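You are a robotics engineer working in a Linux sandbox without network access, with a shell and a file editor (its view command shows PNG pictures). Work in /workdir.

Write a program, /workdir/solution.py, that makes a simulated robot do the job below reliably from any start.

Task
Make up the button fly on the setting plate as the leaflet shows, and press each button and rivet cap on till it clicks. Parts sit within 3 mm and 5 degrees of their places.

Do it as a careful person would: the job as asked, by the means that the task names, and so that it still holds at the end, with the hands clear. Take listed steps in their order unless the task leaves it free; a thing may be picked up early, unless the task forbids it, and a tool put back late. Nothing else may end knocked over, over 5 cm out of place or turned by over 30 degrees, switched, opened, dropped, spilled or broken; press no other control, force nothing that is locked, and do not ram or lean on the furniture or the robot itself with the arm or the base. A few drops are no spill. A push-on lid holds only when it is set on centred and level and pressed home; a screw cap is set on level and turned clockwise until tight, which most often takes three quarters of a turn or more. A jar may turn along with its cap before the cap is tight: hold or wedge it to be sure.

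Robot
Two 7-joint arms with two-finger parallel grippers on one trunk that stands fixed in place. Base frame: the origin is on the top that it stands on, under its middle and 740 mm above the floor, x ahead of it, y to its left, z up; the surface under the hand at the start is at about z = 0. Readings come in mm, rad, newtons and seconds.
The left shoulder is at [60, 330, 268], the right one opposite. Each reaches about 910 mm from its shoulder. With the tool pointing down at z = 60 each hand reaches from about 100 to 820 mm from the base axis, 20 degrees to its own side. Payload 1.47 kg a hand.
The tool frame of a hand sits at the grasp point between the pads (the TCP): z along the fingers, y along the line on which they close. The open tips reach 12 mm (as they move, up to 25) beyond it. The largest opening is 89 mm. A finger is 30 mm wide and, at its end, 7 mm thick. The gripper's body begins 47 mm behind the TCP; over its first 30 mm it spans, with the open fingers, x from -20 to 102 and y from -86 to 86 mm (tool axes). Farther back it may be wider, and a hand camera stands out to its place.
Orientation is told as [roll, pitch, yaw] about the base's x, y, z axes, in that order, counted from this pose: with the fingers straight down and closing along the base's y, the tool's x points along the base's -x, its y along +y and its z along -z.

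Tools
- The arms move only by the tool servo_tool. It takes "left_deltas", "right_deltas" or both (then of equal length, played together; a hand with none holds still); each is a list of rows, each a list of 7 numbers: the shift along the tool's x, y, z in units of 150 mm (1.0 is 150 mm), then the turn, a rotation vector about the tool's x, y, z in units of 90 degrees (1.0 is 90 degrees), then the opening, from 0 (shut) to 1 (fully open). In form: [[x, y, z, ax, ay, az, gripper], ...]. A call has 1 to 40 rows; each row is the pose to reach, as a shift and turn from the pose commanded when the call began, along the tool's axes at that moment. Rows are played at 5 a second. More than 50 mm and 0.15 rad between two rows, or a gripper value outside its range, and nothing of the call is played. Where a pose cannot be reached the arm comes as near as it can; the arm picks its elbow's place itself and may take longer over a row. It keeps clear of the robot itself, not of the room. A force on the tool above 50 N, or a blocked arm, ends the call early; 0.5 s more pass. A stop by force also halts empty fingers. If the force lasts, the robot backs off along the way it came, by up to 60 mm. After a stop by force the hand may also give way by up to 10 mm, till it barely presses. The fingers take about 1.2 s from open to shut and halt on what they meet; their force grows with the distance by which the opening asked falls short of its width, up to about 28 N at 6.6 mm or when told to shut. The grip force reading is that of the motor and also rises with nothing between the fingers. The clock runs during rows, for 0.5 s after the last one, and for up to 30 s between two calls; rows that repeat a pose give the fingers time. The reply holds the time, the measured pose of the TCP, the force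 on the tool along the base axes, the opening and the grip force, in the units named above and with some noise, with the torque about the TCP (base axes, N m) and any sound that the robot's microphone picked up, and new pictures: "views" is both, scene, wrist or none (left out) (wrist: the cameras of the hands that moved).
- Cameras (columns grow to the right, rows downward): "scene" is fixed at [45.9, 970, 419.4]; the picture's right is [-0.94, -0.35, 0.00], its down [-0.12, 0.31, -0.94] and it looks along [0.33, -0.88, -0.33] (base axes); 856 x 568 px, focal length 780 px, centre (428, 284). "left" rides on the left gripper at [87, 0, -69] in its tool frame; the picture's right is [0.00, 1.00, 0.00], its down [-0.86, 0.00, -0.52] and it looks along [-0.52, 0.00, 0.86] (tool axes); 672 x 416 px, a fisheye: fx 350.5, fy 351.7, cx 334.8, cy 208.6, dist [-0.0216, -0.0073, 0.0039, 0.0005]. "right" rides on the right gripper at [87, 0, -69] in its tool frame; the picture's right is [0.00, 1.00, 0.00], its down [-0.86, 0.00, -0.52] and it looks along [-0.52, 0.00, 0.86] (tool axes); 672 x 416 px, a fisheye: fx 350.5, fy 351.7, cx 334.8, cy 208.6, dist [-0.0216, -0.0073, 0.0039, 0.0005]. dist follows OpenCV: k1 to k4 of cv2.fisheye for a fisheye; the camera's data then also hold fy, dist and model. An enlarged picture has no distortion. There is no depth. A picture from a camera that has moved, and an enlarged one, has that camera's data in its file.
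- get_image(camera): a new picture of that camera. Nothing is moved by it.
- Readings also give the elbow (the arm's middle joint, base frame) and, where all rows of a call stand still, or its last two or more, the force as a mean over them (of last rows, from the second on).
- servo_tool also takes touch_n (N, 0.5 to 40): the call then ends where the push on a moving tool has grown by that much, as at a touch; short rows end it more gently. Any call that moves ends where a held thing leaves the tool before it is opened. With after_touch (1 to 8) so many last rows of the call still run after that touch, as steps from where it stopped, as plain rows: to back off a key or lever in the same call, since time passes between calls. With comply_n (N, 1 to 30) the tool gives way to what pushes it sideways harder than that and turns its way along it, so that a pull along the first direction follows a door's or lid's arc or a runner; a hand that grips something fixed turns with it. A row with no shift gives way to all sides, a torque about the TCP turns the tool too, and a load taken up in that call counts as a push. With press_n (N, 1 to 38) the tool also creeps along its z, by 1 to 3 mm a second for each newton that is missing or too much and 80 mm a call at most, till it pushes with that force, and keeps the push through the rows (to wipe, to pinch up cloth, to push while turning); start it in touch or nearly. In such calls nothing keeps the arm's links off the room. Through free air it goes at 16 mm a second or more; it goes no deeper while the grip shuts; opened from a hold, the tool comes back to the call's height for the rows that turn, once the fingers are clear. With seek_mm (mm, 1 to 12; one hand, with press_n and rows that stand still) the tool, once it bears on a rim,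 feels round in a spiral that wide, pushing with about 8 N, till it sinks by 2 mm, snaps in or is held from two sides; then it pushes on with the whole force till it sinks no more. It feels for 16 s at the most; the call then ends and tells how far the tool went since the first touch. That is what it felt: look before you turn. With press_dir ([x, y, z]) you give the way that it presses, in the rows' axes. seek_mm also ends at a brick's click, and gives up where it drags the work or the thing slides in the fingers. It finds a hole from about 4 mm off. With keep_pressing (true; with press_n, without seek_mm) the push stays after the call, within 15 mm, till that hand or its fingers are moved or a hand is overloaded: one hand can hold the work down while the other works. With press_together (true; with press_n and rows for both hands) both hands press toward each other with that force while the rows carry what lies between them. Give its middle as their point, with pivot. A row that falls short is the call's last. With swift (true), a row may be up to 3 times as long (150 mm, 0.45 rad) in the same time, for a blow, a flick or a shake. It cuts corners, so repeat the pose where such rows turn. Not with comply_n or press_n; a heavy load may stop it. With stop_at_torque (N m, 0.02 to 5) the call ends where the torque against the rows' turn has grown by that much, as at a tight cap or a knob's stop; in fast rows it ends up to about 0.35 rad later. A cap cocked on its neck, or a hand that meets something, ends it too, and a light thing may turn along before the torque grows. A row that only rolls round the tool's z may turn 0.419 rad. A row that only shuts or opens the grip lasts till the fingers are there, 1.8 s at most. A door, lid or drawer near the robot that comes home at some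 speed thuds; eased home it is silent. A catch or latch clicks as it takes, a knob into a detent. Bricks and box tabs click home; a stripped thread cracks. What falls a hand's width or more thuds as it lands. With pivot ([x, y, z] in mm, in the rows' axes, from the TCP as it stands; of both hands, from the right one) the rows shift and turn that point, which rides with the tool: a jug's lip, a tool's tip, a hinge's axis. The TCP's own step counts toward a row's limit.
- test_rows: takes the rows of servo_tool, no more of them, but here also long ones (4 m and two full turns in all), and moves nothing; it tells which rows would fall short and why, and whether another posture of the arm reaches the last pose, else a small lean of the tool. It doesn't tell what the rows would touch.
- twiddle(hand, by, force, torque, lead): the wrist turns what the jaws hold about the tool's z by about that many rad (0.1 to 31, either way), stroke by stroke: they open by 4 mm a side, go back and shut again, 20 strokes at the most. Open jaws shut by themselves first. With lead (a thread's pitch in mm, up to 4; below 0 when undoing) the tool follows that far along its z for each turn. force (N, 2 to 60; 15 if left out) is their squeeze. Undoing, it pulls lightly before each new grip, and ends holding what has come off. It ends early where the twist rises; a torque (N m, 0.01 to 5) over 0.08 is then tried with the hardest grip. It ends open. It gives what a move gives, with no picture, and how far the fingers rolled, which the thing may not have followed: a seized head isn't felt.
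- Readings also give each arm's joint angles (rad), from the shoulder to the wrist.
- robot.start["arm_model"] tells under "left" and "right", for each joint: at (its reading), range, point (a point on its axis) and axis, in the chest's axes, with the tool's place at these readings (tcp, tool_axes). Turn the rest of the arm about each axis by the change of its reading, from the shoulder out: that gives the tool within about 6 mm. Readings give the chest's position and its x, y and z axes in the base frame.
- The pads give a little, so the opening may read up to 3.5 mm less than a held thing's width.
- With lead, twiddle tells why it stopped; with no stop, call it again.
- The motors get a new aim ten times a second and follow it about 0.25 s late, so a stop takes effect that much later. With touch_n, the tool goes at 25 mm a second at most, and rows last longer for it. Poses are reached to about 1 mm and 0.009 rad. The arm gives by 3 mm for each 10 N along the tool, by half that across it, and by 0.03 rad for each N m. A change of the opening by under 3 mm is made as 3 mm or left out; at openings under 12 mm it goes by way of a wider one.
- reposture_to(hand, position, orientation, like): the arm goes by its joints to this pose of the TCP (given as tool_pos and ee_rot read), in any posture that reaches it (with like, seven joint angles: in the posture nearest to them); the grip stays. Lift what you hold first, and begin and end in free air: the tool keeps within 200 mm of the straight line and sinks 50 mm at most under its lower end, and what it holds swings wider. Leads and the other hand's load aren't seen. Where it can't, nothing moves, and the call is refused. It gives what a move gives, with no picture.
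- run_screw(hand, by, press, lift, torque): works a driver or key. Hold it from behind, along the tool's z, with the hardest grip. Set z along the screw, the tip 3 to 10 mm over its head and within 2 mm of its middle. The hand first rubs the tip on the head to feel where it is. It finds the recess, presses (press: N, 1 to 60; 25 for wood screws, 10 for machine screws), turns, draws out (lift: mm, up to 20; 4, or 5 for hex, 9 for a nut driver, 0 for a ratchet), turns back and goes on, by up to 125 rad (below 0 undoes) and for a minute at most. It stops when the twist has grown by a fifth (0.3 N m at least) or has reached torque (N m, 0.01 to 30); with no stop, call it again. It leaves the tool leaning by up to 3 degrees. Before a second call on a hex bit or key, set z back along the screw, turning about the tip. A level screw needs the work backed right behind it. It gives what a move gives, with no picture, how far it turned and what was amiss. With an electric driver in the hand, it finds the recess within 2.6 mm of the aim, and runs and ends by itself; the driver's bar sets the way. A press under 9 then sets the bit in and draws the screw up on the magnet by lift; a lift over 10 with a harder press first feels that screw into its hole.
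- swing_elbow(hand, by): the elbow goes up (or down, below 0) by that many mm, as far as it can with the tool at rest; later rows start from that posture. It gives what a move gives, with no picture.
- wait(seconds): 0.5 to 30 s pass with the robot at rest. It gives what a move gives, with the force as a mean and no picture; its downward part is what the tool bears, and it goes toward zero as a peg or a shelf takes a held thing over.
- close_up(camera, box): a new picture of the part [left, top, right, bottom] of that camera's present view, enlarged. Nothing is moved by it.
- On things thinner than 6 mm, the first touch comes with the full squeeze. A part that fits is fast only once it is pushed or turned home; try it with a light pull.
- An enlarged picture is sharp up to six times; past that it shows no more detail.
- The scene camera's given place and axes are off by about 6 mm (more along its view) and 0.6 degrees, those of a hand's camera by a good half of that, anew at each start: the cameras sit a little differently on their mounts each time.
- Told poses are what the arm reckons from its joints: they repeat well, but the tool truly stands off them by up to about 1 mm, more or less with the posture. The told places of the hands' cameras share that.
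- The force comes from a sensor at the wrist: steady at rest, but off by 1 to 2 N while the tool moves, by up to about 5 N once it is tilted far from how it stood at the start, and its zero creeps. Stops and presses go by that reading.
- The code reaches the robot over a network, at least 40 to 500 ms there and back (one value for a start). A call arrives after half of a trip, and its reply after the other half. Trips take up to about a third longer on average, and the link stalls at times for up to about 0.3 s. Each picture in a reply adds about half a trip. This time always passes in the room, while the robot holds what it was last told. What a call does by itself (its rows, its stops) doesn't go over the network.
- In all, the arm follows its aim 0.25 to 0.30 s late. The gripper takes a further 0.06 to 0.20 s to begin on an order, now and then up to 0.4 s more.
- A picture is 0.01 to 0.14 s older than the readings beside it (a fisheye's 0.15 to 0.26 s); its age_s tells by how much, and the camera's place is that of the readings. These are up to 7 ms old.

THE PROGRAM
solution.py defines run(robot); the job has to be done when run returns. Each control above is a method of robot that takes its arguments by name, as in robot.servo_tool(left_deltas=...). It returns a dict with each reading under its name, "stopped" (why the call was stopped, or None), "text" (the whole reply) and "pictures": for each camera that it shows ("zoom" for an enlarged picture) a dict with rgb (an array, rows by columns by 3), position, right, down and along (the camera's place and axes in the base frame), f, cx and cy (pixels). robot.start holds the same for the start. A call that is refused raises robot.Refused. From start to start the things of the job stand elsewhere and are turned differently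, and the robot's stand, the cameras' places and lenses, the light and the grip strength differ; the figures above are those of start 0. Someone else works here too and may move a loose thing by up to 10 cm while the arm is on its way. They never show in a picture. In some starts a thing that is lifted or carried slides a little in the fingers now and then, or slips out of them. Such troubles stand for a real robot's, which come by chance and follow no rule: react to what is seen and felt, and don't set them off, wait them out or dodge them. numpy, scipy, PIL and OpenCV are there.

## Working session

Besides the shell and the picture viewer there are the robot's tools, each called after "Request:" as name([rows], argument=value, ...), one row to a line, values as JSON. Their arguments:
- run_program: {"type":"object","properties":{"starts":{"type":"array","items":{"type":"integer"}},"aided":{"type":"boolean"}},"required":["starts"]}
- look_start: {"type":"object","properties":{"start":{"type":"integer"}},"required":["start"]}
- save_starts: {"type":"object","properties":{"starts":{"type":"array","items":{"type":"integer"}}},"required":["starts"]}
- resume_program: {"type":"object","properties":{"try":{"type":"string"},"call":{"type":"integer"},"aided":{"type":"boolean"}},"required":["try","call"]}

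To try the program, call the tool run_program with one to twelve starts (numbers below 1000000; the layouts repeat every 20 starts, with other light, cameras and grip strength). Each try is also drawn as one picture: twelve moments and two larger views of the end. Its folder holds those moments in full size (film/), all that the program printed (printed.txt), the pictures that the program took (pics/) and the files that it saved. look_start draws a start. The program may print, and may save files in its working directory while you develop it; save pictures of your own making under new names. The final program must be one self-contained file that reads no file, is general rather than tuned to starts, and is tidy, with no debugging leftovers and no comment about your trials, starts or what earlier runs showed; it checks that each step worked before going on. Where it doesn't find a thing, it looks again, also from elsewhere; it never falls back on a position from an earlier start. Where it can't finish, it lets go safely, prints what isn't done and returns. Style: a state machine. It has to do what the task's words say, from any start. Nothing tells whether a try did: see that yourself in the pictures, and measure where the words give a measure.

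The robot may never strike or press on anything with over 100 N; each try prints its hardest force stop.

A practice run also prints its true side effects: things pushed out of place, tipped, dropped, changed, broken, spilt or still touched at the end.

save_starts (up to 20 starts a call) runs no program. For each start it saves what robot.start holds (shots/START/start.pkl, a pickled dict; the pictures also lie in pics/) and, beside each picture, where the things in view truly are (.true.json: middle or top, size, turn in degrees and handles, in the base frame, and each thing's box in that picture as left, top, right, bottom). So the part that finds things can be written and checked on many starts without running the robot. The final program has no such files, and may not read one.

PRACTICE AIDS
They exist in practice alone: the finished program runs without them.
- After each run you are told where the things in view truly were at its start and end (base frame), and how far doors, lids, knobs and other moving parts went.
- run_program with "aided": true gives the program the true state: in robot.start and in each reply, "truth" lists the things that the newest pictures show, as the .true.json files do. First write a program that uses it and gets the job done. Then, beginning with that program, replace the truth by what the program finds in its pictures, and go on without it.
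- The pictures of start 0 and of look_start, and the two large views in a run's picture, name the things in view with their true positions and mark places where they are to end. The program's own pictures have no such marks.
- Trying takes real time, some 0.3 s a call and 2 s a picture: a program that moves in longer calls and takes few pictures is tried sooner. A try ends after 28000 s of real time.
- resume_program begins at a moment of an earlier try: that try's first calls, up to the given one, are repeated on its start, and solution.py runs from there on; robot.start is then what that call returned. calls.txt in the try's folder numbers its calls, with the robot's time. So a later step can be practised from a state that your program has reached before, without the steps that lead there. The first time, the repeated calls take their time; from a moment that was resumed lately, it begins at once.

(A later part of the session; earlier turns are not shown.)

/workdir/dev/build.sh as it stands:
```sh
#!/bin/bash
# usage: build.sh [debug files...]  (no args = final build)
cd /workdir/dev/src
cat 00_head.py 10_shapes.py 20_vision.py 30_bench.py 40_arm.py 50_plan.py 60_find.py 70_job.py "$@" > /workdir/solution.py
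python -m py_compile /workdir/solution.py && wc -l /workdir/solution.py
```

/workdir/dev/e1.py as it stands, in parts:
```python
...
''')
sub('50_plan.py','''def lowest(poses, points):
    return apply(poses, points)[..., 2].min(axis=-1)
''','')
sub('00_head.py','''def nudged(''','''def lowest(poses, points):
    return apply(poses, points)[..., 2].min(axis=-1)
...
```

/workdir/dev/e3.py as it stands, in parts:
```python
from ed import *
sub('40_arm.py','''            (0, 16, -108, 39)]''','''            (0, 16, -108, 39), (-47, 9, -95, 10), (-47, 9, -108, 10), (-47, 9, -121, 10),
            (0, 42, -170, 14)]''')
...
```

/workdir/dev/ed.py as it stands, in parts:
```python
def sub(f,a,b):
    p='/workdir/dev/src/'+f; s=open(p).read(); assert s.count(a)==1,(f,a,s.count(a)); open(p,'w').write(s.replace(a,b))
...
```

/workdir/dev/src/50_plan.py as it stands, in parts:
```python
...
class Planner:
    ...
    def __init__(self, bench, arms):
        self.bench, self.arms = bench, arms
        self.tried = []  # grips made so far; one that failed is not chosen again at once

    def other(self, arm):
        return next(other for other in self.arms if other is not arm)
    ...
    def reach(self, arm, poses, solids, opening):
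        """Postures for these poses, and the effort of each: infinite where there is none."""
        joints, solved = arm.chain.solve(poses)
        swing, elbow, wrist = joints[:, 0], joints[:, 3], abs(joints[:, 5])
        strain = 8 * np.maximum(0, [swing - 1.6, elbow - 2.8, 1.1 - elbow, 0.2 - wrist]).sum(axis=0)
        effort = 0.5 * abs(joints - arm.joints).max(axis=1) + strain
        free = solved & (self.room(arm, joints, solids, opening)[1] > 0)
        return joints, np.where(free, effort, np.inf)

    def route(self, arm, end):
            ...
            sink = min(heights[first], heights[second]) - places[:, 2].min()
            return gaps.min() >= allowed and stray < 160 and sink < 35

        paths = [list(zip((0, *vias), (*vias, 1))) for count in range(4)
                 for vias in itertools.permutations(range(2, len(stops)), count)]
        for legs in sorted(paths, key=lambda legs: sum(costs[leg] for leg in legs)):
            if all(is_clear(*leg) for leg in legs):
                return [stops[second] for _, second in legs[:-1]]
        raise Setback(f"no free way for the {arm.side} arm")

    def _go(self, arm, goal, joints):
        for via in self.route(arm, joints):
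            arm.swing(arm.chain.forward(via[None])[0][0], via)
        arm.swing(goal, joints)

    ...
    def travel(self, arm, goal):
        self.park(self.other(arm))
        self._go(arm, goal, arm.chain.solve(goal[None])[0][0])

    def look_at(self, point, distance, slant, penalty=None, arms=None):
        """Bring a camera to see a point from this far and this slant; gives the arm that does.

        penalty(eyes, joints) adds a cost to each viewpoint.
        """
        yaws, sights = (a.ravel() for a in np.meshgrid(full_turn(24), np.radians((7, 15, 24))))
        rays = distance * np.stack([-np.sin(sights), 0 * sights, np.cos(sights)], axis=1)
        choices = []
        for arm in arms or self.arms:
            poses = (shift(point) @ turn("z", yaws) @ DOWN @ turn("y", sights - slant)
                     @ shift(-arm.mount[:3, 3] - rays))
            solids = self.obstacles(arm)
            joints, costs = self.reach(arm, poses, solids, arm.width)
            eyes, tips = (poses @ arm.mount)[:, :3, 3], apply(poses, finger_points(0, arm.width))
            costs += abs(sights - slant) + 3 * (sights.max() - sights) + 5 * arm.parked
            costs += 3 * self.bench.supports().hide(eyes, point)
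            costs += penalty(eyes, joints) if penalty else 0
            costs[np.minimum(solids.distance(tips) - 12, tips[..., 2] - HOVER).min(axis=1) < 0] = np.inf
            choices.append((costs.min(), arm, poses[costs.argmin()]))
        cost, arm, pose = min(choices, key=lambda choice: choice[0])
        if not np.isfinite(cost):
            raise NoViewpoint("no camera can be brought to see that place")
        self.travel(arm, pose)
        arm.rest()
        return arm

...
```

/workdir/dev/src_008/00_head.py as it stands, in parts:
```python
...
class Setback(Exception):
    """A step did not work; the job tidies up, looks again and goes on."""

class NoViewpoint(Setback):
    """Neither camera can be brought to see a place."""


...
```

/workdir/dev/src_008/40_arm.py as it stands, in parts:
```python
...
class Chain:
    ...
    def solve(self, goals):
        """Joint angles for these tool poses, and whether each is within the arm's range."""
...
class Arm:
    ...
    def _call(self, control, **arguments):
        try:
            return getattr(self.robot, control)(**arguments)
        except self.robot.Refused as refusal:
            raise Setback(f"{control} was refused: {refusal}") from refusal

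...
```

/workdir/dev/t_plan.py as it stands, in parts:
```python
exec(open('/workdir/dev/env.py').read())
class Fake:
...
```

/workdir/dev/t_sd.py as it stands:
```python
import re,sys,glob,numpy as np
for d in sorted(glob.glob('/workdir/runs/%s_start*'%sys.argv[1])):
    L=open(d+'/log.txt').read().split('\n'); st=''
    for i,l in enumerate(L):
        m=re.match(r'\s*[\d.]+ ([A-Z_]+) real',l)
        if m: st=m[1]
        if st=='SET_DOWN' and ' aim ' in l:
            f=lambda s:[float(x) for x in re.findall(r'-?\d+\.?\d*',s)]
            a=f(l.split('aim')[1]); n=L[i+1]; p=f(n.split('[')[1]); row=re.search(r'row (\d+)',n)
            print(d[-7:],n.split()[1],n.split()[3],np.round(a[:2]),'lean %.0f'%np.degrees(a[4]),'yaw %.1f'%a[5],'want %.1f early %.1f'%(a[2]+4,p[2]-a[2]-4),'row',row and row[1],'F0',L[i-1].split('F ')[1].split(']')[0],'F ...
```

```bash
cd /workdir/dev; cat > /tmp/e2.py <<'EOF'
import sys; sys.path.insert(0,'/workdir/dev')
from ed import *
sub('00_head.py','''class NoViewpoint(Setback):
    """Neither camera can be brought to see a place."""''','''class NoWay(Setback):
    """An arm cannot be brought to where it is wanted; nothing has come to harm."""''')
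sub('40_arm.py','raise Setback(f"{control} was refused','raise NoWay(f"{control} was refused')
sub('50_plan.py','raise Setback(f"no free way','raise NoWay(f"no free way')
sub('50_plan.py','''        self.tried = []  # grips made so far; one that failed is not chosen again at once
''','''        self.tried = []  # grips made so far; one that failed is not chosen again at once
        self.shunned = {arm: [] for arm in arms}  # postures to which no way was found
''')
sub('50_plan.py','''        effort = 0.5 * abs(joints - arm.joints).max(axis=1) + strain
''','''        effort = 0.5 * abs(joints - arm.joints).max(axis=1) + strain
        for posture in self.shunned[arm]:
            effort += 10 * (abs(joints - posture).max(axis=1) < 0.4)
''')
sub('50_plan.py','''        self._go(arm, goal, arm.chain.solve(goal[None])[0][0])
''','''        joints = arm.chain.solve(goal[None])[0][0]
        try:
            self._go(arm, goal, joints)
        except NoWay:
            self.shunned[arm].append(joints)
            raise
''')
EOF
python /tmp/e2.py; sed -i 's/NoViewpoint/NoWay/g' src/*.py; (python t_plan.py 2 4 6 7 9 10 > /tmp/p1.txt 2>&1 &); python t_plan.py 11 13 14 15 16 18 19; sleep 5; cat /tmp/p1.txt
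```

```text
start 11 [[435.0, -297.0, 280.0], [387.0, 61.0, 292.0]]
  overview eye [405.09  80.   482.56] [1, 1]
   ackR 1/1/2, ackR 1/0/2, ackR 1/0/2, ackL 5/1/4, ackL 3/1/2, ostL 0/0/2, ostL 1/1/2, nimL 2/0/2, tchL 2/1/2, tonL 1/0/2, tonL 1/1/2, tonL 1/1/2, tonL 2/1/2, NOGRIP button [[517.0, -130.0, 7.0]], capL 2/1/2, NOGRIP rivet cap [[519.0, -170.0, 6.0]]  10s
start 13 [[428.0, -176.0, 273.0], [349.0, 178.0, 353.0]]
  overview eye [405.09  80.   482.56] [1, 1]
   ackR 1/0/2, ackR 1/0/2, ackR 1/0/2, ackL 5/0/4, ackL*118>48 43/23/3, ackL*118>42 40/19/4, ackL 1/0/3, ostL 1/1/2, ostR 5/0/3, nimL 5/0/3, tchL 2/2/2, tonL 1/0/2, tonL 0/0/2, tonL 1/1/2, tonL 1/0/2, tonL 1/0/2, capL 2/1/2, capR 5/1/3  9s
start 14 [[463.0, -345.0, 297.0], [389.0, 46.0, 279.0]]
  overview eye [405.09  80.   482.56] [1, 1]
   ackR 1/0/2, ackR 1/0/2, ackR 1/0/2, ackL 5/0/4, ackL 3/0/2, ostL 2/1/2, ostR 5/0/3, nimL 5/0/3, tchR 6/0/3, tonR 1/0/2, tonR 1/1/2, tonL 6/1/4, tonL*12>1 19/1/2, tonL 1/0/2, NOGRIP button [[153.0, -42.0, 7.0]], capL 2/2/2, capR 6/1/3  10s
start 15 [[386.0, -255.0, 294.0], [378.0, 104.0, 344.0]]
  overview eye [405.09  80.   482.56] [1, 1]
   ackR 1/0/2, ackR 1/0/2, ackR 1/0/2, ackL 5/0/4, NOGRIP tack [[278.0, -238.0, 8.0]], ostL 0/0/2, ostL 1/1/2, nimL 2/0/2, tchL 2/1/2, tonL 1/0/2, tonL 0/0/2, tonL 1/1/2, tonL 1/1/2, tonL 11/1/2, capL 1/1/2, capL 2/2/2  8s
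start 16 [[383.0, -259.0, 350.0], [386.0, 66.0, 324.0]]
  overview eye [405.09  80.   482.56] [1, 1]
   ackR 1/0/2, ackR 1/0/2, ackR 1/0/2, ackL 5/1/4, ackL 1/1/2, ostL 1/1/2, ostL 2/2/2, nimL 2/0/2, tchL 2/1/2, tonL 1/0/2, tonL 0/0/2, tonL 1/1/2, tonL 1/1/2, tonL 1/1/2, capL 1/1/2, NOGRIP rivet cap [[398.0, -234.0, 6.0]]  8s
start 18 [[406.0, -221.0, 317.0], [373.0, 118.0, 356.0]]
  overview eye [405.09  80.   482.56] [1, 1]
   ackR 1/0/2, ackR 1/0/2, ackR 1/0/2, ackL 5/0/4, ackL 1/0/2, ostL 0/0/2, ostL 1/1/2, nimL 2/0/2, tchL 2/1/2, tonL 1/0/2, tonL 0/0/2, tonL 0/0/2, tonL 1/0/2, tonL 2/1/2, capL 1/1/2, NOGRIP rivet cap [[514.0, -115.0, 6.0]]  8s
start 19 [[353.0, -171.0, 352.0], [437.0, 152.0, 282.0]]
  overview eye [405.09  80.   482.56] [1, 1]
   ackR 1/1/2, ackR 1/0/2, ackR 2/0/2, ackL 5/0/4, ackL 0/0/2, ostR 5/0/3, ostR 0/0/2, nimL 6/1/3, tchR 5/1/3, tonR 1/1/2, tonR 1/0/4, tonR 1/0/2, tonR 0/0/2, tonR*52>1 24/1/3, tonR 2/0/3, capR 1/1/2, capL*0>1 35/1/4, capR 6/1/3  9s
start 2 [[438.0, -306.0, 279.0], [443.0, 134.0, 252.0]]
  overview eye [405.09  80.   482.56] [1, 1]
   ackR 1/1/2, ackR 1/0/2, ackR 1/0/2, ackL 7/0/4, ackL 0/0/2, ostR 5/0/3, ostR 1/0/2, nimL 6/1/3, tchR 5/1/3, tonR 1/1/2, tonR 1/0/2, tonR 1/0/2, tonR 1/0/2, tonR*180>92 56/36/3, tonR*52>1 18/1/4, tonR 1/0/3, capR 1/1/2, NOGRIP rivet cap [[435.0, -183.0, 6.0]]  12s
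start 4 [[416.0, -360.0, 354.0], [384.0, 80.0, 298.0]]
  overview eye [405.09  80.   482.56] [1, 1]
   ackR 1/0/2, ackR 1/0/2, ackR 1/0/2, ackL 5/0/4, ackL 1/0/2, ostL 0/0/2, ostL 1/1/2, nimL 1/0/2, tchL 2/1/2, tonL 1/1/2, tonL 0/0/2, tonL 0/0/2, tonL 1/1/2, tonL 2/1/2, capL 1/1/2, NOGRIP rivet cap [[206.0, 17.0, 6.0]]  8s
start 6 [[444.0, -218.0, 274.0], [374.0, 114.0, 315.0]]
  overview eye [405.09  80.   482.56] [1, 1]
   ackR 1/1/2, ackR 1/0/2, ackL 5/0/4, ackL 0/0/2, ackL*0>1 17/1/2, ackL 0/0/2, ostR 5/0/3, NOGRIP rivet post [[474.0, 13.0, 3.0]], nimL 6/1/3, tchR 6/1/3, tonR 1/1/2, tonR 1/0/2, tonR 1/0/2, tonR 0/0/2, tonR 1/0/2, capR 3/1/2, NOGRIP rivet cap [[385.0, -183.0, 6.0]]  10s
start 7 [[471.0, -252.0, 249.0], [422.0, 190.0, 282.0]]
  overview eye [405.09  80.   482.56] [1, 1]
   ackR 1/1/2, ackR 1/0/2, ackL 5/0/4, ackL 1/0/2, ackL*118>88 53/33/2, ackL*118>47 42/24/3, ackL*118>42 40/19/4, ostR 5/0/3, ostR 0/0/2, nimL 6/1/3, tchR 6/1/3, tonR 1/0/2, tonR 1/1/2, tonR 1/0/2, tonR 0/0/2, tonR 0/0/2, capR 1/1/2, capR 2/0/2  10s
start 9 [[376.0, -270.0, 316.0], [458.0, 63.0, 260.0]]
  overview eye [405.09  80.   482.56] [1, 1]
   ackR 1/0/2, ackR 1/0/2, ackR 1/0/2, ackL 5/1/4, ackL 0/0/2, ostL 1/1/2, ostL*0>2 22/1/2, ostL 3/1/2, nimL 1/0/2, tchL 2/1/2, tonL 1/1/2, tonL 1/1/2, tonL 1/0/2, tonL 1/1/2, tonL*50>1 23/1/3, tonL 1/0/3, capL 1/1/2, capL 2/2/2  9s
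start 10 [[437.0, -328.0, 292.0], [460.0, 49.0, 271.0]]
  overview eye [405.09  80.   482.56] [1, 1]
   ackR 1/0/2, ackR 1/0/2, ackR 1/0/2, ackL 5/0/4, ackL 0/0/2, ostL 0/0/2, ostL 2/2/2, nimL 2/0/2, tchL 2/1/2, tonL 1/0/2, tonL 0/0/2, tonL 1/1/2, tonL 1/1/2, tonL*180>92 55/35/3, tonL*52>1 17/1/3, tonL 0/0/2, capL 1/1/2, capL 2/2/2  10s
```

```bash
cd /workdir/runs; for s in 7 6 15; do grep -E "_best_grip|SET_DOWN|SETBACK" 008_start$s/log.txt | cut -c1-250; cat 008_start$s/printed.txt; done; cd ../dev; python t_sd.py 008 | cut -c1-120
```

```text
 140.5      _best_grip [[tack[148.55  -5.51   3.17]/119]] -> grip(left tack[148.55  -5.51   3.17]/119 direct=False w=12 cost=45.4 lean=16 inhand=[-11.03  -0.    21.81] z[0.707 0.    0.707]) (3.0s)
 148.8      _best_grip [[tack[146.9   -5.1    3.29]/120]] -> grip(left tack[146.9   -5.1    3.29]/120 direct=False w=12 cost=43.4 lean=15 inhand=[-11.03   0.    21.81] z[0.707 0.    0.707]) (1.2s)
 157.7 SET_DOWN real 294
 170.9      _best_grip [[tack[413.46 128.6   15.  ]/0]] -> grip(left tack[413.46 128.6   15.  ]/0 direct=True w=3 cost=1.1 lean=0 inhand=[ 9.    0.   28.45] z[ 0.  0. -1.]) (0.7s)
 174.7      _best_grip [[rivet cap[150.53  63.34   3.5 ]/0]] -> grip(right rivet cap[150.53  63.34   3.5 ]/0 direct=True w=12 cost=6.8 lean=0 inhand=[-9.    0.   27.14] z[-0.  0. -1.]) (1.1s)
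 183.6      _best_grip [[rivet cap[150.77  63.27   3.5 ]/0]] -> grip(right rivet cap[150.77  63.27   3.5 ]/0 direct=True w=12 cost=2.2 lean=0 inhand=[-9.    0.   27.14] z[-0.  0. -1.]) (0.6s)
 193.1 SET_DOWN real 346
 204.2      _best_grip [[rivet cap[330.46  -0.86  12.5 ]/0]] -> grip(right rivet cap[330.46  -0.86  12.5 ]/0 direct=True w=12 cost=0.8 lean=0 inhand=[-0.   -0.   27.14] z[ 0. -0. -1.]) (0.3s)
tilted tack[146.49  -5.51   3.16]/118
stood tack
tilted rivet cap[150.32  63.48   4.44]/10
stood rivet cap
Not fitted: 5 x tack, 2 x rivet post, 1 x denim, 1 x leather patch, 5 x button, 2 x rivet cap
clock 208 real 363 views 55
 165.5      _best_grip [[tack[ 268.47 -174.41   15.  ]/0]] -> grip(left tack[ 268.47 -174.41   15.  ]/0 direct=False w=3 cost=17.9 lean=0 inhand=[ 4.    0.   28.45] z[ 0.  0. -1.]) (1.9s)
 172.5      _best_grip [[tack[ 268.95 -174.28   15.  ]/0]] -> grip(left tack[ 268.95 -174.28   15.  ]/0 direct=False w=3 cost=18.6 lean=5 inhand=[ 4.57  0.   28.43] z[-0.087  0.    -0.996]) (1.7s)
 177.7      _best_grip [[tack[ 269.15 -173.76   15.  ]/0]] -> grip(left tack[ 269.15 -173.76   15.  ]/0 direct=False w=3 cost=18.1 lean=0 inhand=[-4.    0.   28.45] z[ 0. -0. -1.]) (0.7s)
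 183.2      _best_grip [[tack[ 268.71 -174.35   15.  ]/0]] -> grip(left tack[ 268.71 -174.35   15.  ]/0 direct=True w=3 cost=4.9 lean=0 inhand=[10.5   0.   28.45] z[ 0.  0. -1.]) (0.2s)
 193.2 SET_DOWN real 388
 204.3      _best_grip [[tack[288.49 -60.97  15.  ]/0]] -> grip(left tack[288.49 -60.97  15.  ]/0 direct=True w=3 cost=1.3 lean=0 inhand=[ 9.   -0.   28.45] z[ 0.  0. -1.]) (0.3s)
 208.7      _best_grip [[rivet cap[ 385.05 -183.73    6.07]/87]] -> grip(left rivet cap[ 385.05 -183.73    6.07]/87 direct=False w=12 cost=22.0 lean=2 inhand=[-15.98   0.    22.74] z[ 0.996  0.    -0.087]) (1.7s)
 219.2      _best_grip [[rivet cap[ 384.32 -184.01    5.99]/90]] -> grip(left rivet cap[ 384.32 -184.01    5.99]/90 direct=False w=12 cost=21.1 lean=0 inhand=[-16.    -0.    22.34] z[ 1. -0. -0.]) (0.7s)
 229.8 SET_DOWN real 431
 244.4      _best_grip [[rivet cap[410.54  66.11  12.5 ]/0]] -> grip(right rivet cap[410.54  66.11  12.5 ]/0 direct=True w=12 cost=5.5 lean=0 inhand=[ 0.    0.   27.14] z[ 0. -0. -1.]) (0.2s)
 248.2      _best_grip [[rivet post[473.95  13.27   2.84]/110]] -> grip(left rivet post[473.95  13.27   2.84]/110 direct=False w=10 cost=46.0 lean=15 inhand=[-9.61 -0.   22.56] z[0.819 0.    0.574]) (0.9s)
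 257.4      _best_grip [[rivet post[474.27  12.53   2.98]/112]] -> grip(left rivet post[474.27  12.53   2.98]/112 direct=False w=10 cost=43.1 lean=13 inhand=[-9.61  0.   21.86] z[0.819 0.    0.574]) (0.5s)
 264.1   SETBACK pick the fingers met something beside the rivet post
 277.2      _best_grip [[rivet post[474.2   13.22   2.96]/112]] -> grip(left rivet post[474.2   13.22   2.96]/112 direct=False w=10 cost=47.7 lean=28 inhand=[-11.98   0.    22.41] z[ 0.643 -0.     0.766]) (0.4s)
 283.0      _best_grip [[rivet post[474.19  12.31   2.97]/112]] -> grip(left rivet post[474.19  12.31   2.97]/112 direct=False w=10 cost=47.5 lean=28 inhand=[-10.98   0.    22.41] z[0.643 0.    0.766]) (0.4s)
 293.5 SET_DOWN real 504
 318.8      _best_grip [[rivet post[345.28   2.04  11.86]/110]] -> grip(left rivet post[345.28   2.04  11.86]/110 direct=False w=10 cost=30.5 lean=5 inhand=[-12.2    0.    22.73] z[0.94  0.    0.342]) (0.5s)
 326.2      _best_grip [[rivet post[345.57   2.78  11.86]/110]] -> grip(left rivet post[345.57   2.78  11.86]/110 direct=False w=10 cost=29.1 lean=5 inhand=[-12.2   -0.    22.73] z[0.94  0.    0.342]) (0.5s)
 335.3 SET_DOWN real 550
 348.9      _best_grip [[rivet post[321.73 -10.76  16.  ]/0]] -> grip(right rivet post[321.73 -10.76  16.  ]/0 direct=True w=3 cost=5.1 lean=0 inhand=[ 9.    0.   28.45] z[-0.  0. -1.]) (0.2s)
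tilted tack[ 267.56 -173.97    5.19]/172
stood tack
tilted rivet cap[ 384.78 -183.96    6.04]/88
stood rivet cap
tilted rivet post[473.4   12.34   2.87]/110
pick: the fingers met something beside the rivet post
tilted rivet post[473.66  12.61   3.  ]/113
choose: the rivet post is no longer where it was
tilted rivet post[345.21   1.8   11.86]/110
stood rivet post
Not fitted: 5 x tack, 2 x rivet post, 1 x denim, 1 x leather patch, 5 x button, 2 x rivet cap
clock 352 real 569 views 73
 115.2   SETBACK search reposture_to was refused: it found no way there; nothing moved
 127.0      _best_grip [[tack[ 278.05 -237.54    8.41]/38]] -> grip(left tack[ 278.05 -237.54    8.41]/38 direct=False w=3 cost=18.2 lean=3 inhand=[-16.23  -0.    27.28] z[ 0.574 -0.    -0.819]) (5.8s)
 134.6      _best_grip [[tack[ 278.38 -237.78    8.42]/38]] -> grip(left tack[ 278.38 -237.78    8.42]/38 direct=False w=3 cost=17.5 lean=3 inhand=[-16.23   0.    27.28] z[ 0.574 -0.    -0.819]) (2.7s)
 144.8 SET_DOWN real 265
 159.2      _best_grip [[tack[ 361.13 -110.34   15.  ]/0]] -> grip(left tack[ 361.13 -110.34   15.  ]/0 direct=True w=3 cost=0.5 lean=0 inhand=[ 9.    0.   28.45] z[ 0. -0. -1.]) (0.6s)
 163.0      _best_grip [[button[ 216.23 -103.74   14.3 ]/0]] -> grip(left button[ 216.23 -103.74   14.3 ]/0 direct=True w=19 cost=0.7 lean=0 inhand=[-0.    0.   29.39] z[-0. -0. -1.]) (0.6s)
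 169.1      _best_grip [[button[ 216.33 -103.47   14.3 ]/0]] -> grip(left button[ 216.33 -103.47   14.3 ]/0 direct=True w=19 cost=0.6 lean=0 inhand=[ 0.    0.   29.39] z[-0. -0. -1.]) (0.4s)
 179.3 SET_DOWN real 323
 192.4      _best_grip [[button[380.42 -50.93  14.3 ]/0]] -> grip(left button[380.42 -50.93  14.3 ]/0 direct=True w=19 cost=0.5 lean=0 inhand=[-0.    0.   29.39] z[-0. -0. -1.]) (0.2s)
 196.5      _best_grip [[button[ 315.19 -237.78    6.27]/14]] -> grip(left button[ 315.19 -237.78    6.27]/14 direct=False w=19.0 cost=16.0 lean=4 inhand=[10.48 -0.   28.26] z[-0.174 -0.    -0.985]) (5.5s)
 204.3      _best_grip [[button[ 315.32 -237.72    6.27]/14]] -> grip(left button[ 315.32 -237.72    6.27]/14 direct=False w=19.0 cost=15.4 lean=9 inhand=[ 9.74  0.   30.86] z[-0.087  0.    -0.996]) (4.1s)
 217.6 SET_DOWN real 381
 230.1      _best_grip [[button[441.48  89.07  14.3 ]/0]] -> grip(left button[441.48  89.07  14.3 ]/0 direct=True w=19 cost=0.4 lean=0 inhand=[ 0.    0.   29.39] z[-0. -0. -1.]) (0.3s)
search: reposture_to was refused: it found no way there; nothing moved
tilted tack[ 278.39 -237.69    8.43]/38
stood tack
tilted button[ 216.11 -104.15   14.82]/7
stood button
tilted button[ 315.41 -237.56    6.26]/14
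stood button
Not fitted: 5 x tack, 2 x rivet post, 1 x denim, 1 x leather patch, 5 x button, 2 x rivet cap
clock 234 real 399 views 48
start10 #102 left [ 317. -118.] lean 75 yaw -2.9 want 31.9 early 9.5 row 9 F0 [-1.4, 0.1, -1.0 F1 [-1.2, 0.2, -1.1 [ 1.5
start11 #120 right [379. -68.] lean 0 yaw 0.3 want 38.0 early 0.1 row 18 F0 [0.1, 0.1, 0.1 F1 [-0.1, 0.0, 0.6 [ 0.48  0.
start11 #137 right [269.  48.] lean 75 yaw 2.1 want 42.0 early 0.8 row 14 F0 [0.4, 0.6, -0.3 F1 [0.1, 0.4, 0.5 [ 1.46  0
start11 #155 right [448.   2.] lean 55 yaw -2.4 want 36.2 early 0.2 row 17 F0 [-0.1, 0.1, 0.0 F1 [0.2, 0.2, 0.5 [ 0.62  
start14 #139 left [341. -81.] lean 65 yaw 0.8 want 33.7 early -0.1 row 18 F0 [1.2, 1.2, 0.3 F1 [1.0, 1.0, 1.2 [ 0.53  0.
start14 #156 left [271. -51.] lean 0 yaw 2.1 want 38.9 early -0.1 row 18 F0 [0.3, 0.4, 0.2 F1 [0.2, 0.4, 0.4 [ 1.07  0.1
start14 #174 right [434. 140.] lean 0 yaw -1.3 want 39.5 early -0.1 row 19 F0 [0.2, 0.2, -0.5 F1 [0.4, 0.4, 0.1 [ 0.86  
start15 #95 left [ 360. -109.] lean 35 yaw 2.1 want 40.4 early 0.5 row 17 F0 [0.5, -0.4, 0.0 F1 [0.8, -0.5, 0.5 [ 0.82  
start15 #111 left [381. -51.] lean 0 yaw 3.1 want 38.7 early 0.0 row 18 F0 [-0.3, -0.4, 0.0 F1 [0.1, -0.1, 0.4 [ 0.86  0
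start15 #127 left [439.  82.] lean -5 yaw -1.8 want 41.2 early -0.2 row 18 F0 [0.2, -0.2, -0.2 F1 [0.0, -0.3, 0.6 [ 0.63
start18 #112 left [ 362. -138.] lean 75 yaw -2.6 want 30.9 early 10.2 row 9 F0 [0.4, -0.5, -0.2 F1 [0.2, -0.8, 0.1 [ 1.4
start18 #129 left [474. 103.] lean 0 yaw -1.8 want 37.1 early 0.0 row 18 F0 [-0.1, 0.0, 0.6 F1 [0.0, -0.2, 1.1 [ 0.54  0
start19 #116 left [319. -73.] lean 55 yaw 0.8 want 36.4 early -0.3 row 19 F0 [0.2, 0.7, 0.4 F1 [0.1, 0.6, 0.9 [ 0.56  0.
_start2 #97 left [404. 121.] lean 75 yaw -1.8 want 31.4 early 9.5 row 9 F0 [0.1, -1.9, -1.8 F1 [0.0, -1.6, -1.5 [ 1.03  
_start2 #115 left [ 370. -133.] lean 75 yaw -2.6 want 31.6 early 9.7 row 9 F0 [0.4, -0.9, -0.6 F1 [0.4, -0.9, 0.2 [ 1.4 
_start2 #133 left [390. 175.] lean 75 yaw -1.6 want 34.1 early 15.7 row 7 F0 [-0.1, -2.0, -2.0 F1 [-0.3, -1.4, -1.1 [ 0.
_start2 #151 left [390. 175.] lean 75 yaw -1.6 want 33.7 early 16.6 row 7 F0 [-0.2, -1.9, -2.1 F1 [-0.1, -1.9, -1.6 [ 0.
_start2 #175 left [390. 175.] lean 75 yaw -1.6 want 34.0 early 16.2 row 7 F0 [-0.1, -1.4, -1.9 F1 [0.0, -1.9, -1.9 [ 0.9
_start2 #193 left [ 370. -133.] lean 75 yaw -2.6 want 32.3 early 9.0 row 9 F0 [0.8, -1.2, -1.0 F1 [0.3, -0.5, 0.5 [ 1.41
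_start4 #145 right [297.  22.] lean 75 yaw -0.5 want 43.5 early 0.5 row 15 F0 [0.3, 0.4, -0.2 F1 [0.5, 0.6, 0.3 [ 0.45  
_start6 #121 left [280. -66.] lean 0 yaw -2.6 want 37.5 early 0.2 row 16 F0 [-0.1, 0.0, -0.3 F1 [0.2, 0.0, -0.3 [ 1.04  
_start6 #138 left [413.  76.] lean 75 yaw 1.3 want 31.8 early 14.5 row 8 F0 [-0.2, -0.1, -0.1 F1 [0.0, -0.4, -0.2 [ 0.06
_start6 #170 left [310. -20.] lean 75 yaw -2.4 want 30.0 early 10.9 row 9 F0 [0.2, 0.3, -0.6 F1 [0.1, -0.2, -0.2 [ 1.43 
_start6 #194 left [312. -18.] lean 75 yaw -2.4 want 30.0 early 11.1 row 9 F0 [-0.3, -0.2, -0.2 F1 [-0.1, 0.3, 0.8 [ 1.43
_start7 #111 left [416. 142.] lean 75 yaw 1.3 want 30.1 early 11.0 row 8 F0 [-1.7, 1.8, -2.6 F1 [-1.9, 1.6, -2.1 [-0.1  
_start7 #129 right [324.   6.] lean 0 yaw -0.8 want 35.9 early -0.0 row 18 F0 [0.0, -0.2, -0.2 F1 [-0.1, 0.0, 0.1 [ 0.88
_start9 #142 left [292.  31.] lean 50 yaw 0.3 want 50.9 early -0.1 row 15 F0 [-0.1, 0.3, 0.3 F1 [-0.4, -0.1, 0.8 [ 0.6  
```

```bash
cd /workdir/dev; cat truth.py; ./build.sh 90_debug.py; df -h /workdir | tail -1; du -sh /workdir/runs
```

```text
import json,glob,numpy as np
def things(s):
    out={}
    for f in glob.glob(f'/workdir/shots/{s%20}/pics/*.true.json'):
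        for t in json.load(open(f))['things']: out[(t['name'],tuple(t['centre']))]=t
    return list(out.values())
if __name__=='__main__':
    for s in range(20):
        T=things(s); p=[t for t in T if t['name']=='leather patch'][0]['centre']; o=np.array([p[0]-94,p[1]+271.4])
        print(s,o,[(t['name'],(np.array(t['centre'][:2])-o).round().tolist(),t['size'],t['yaw']) for t in T if t['name'] not in('button tack','rivet post','jeans button','rivet cap','leather patch','denim fly piece')])
        print('   ',' '.join('%s(%d,%d,%d%s)'%(t['name'].split()[1][0],*t['centre'],'/%d'%t['tilt'] if t['tilt'] else '') for t in T if t['name'] in('button tack','rivet post','jeans button','rivet cap')))
1979 /workdir/solution.py
/dev/vda        252G  2.4G   79G   3% /
874M	/workdir/runs
```

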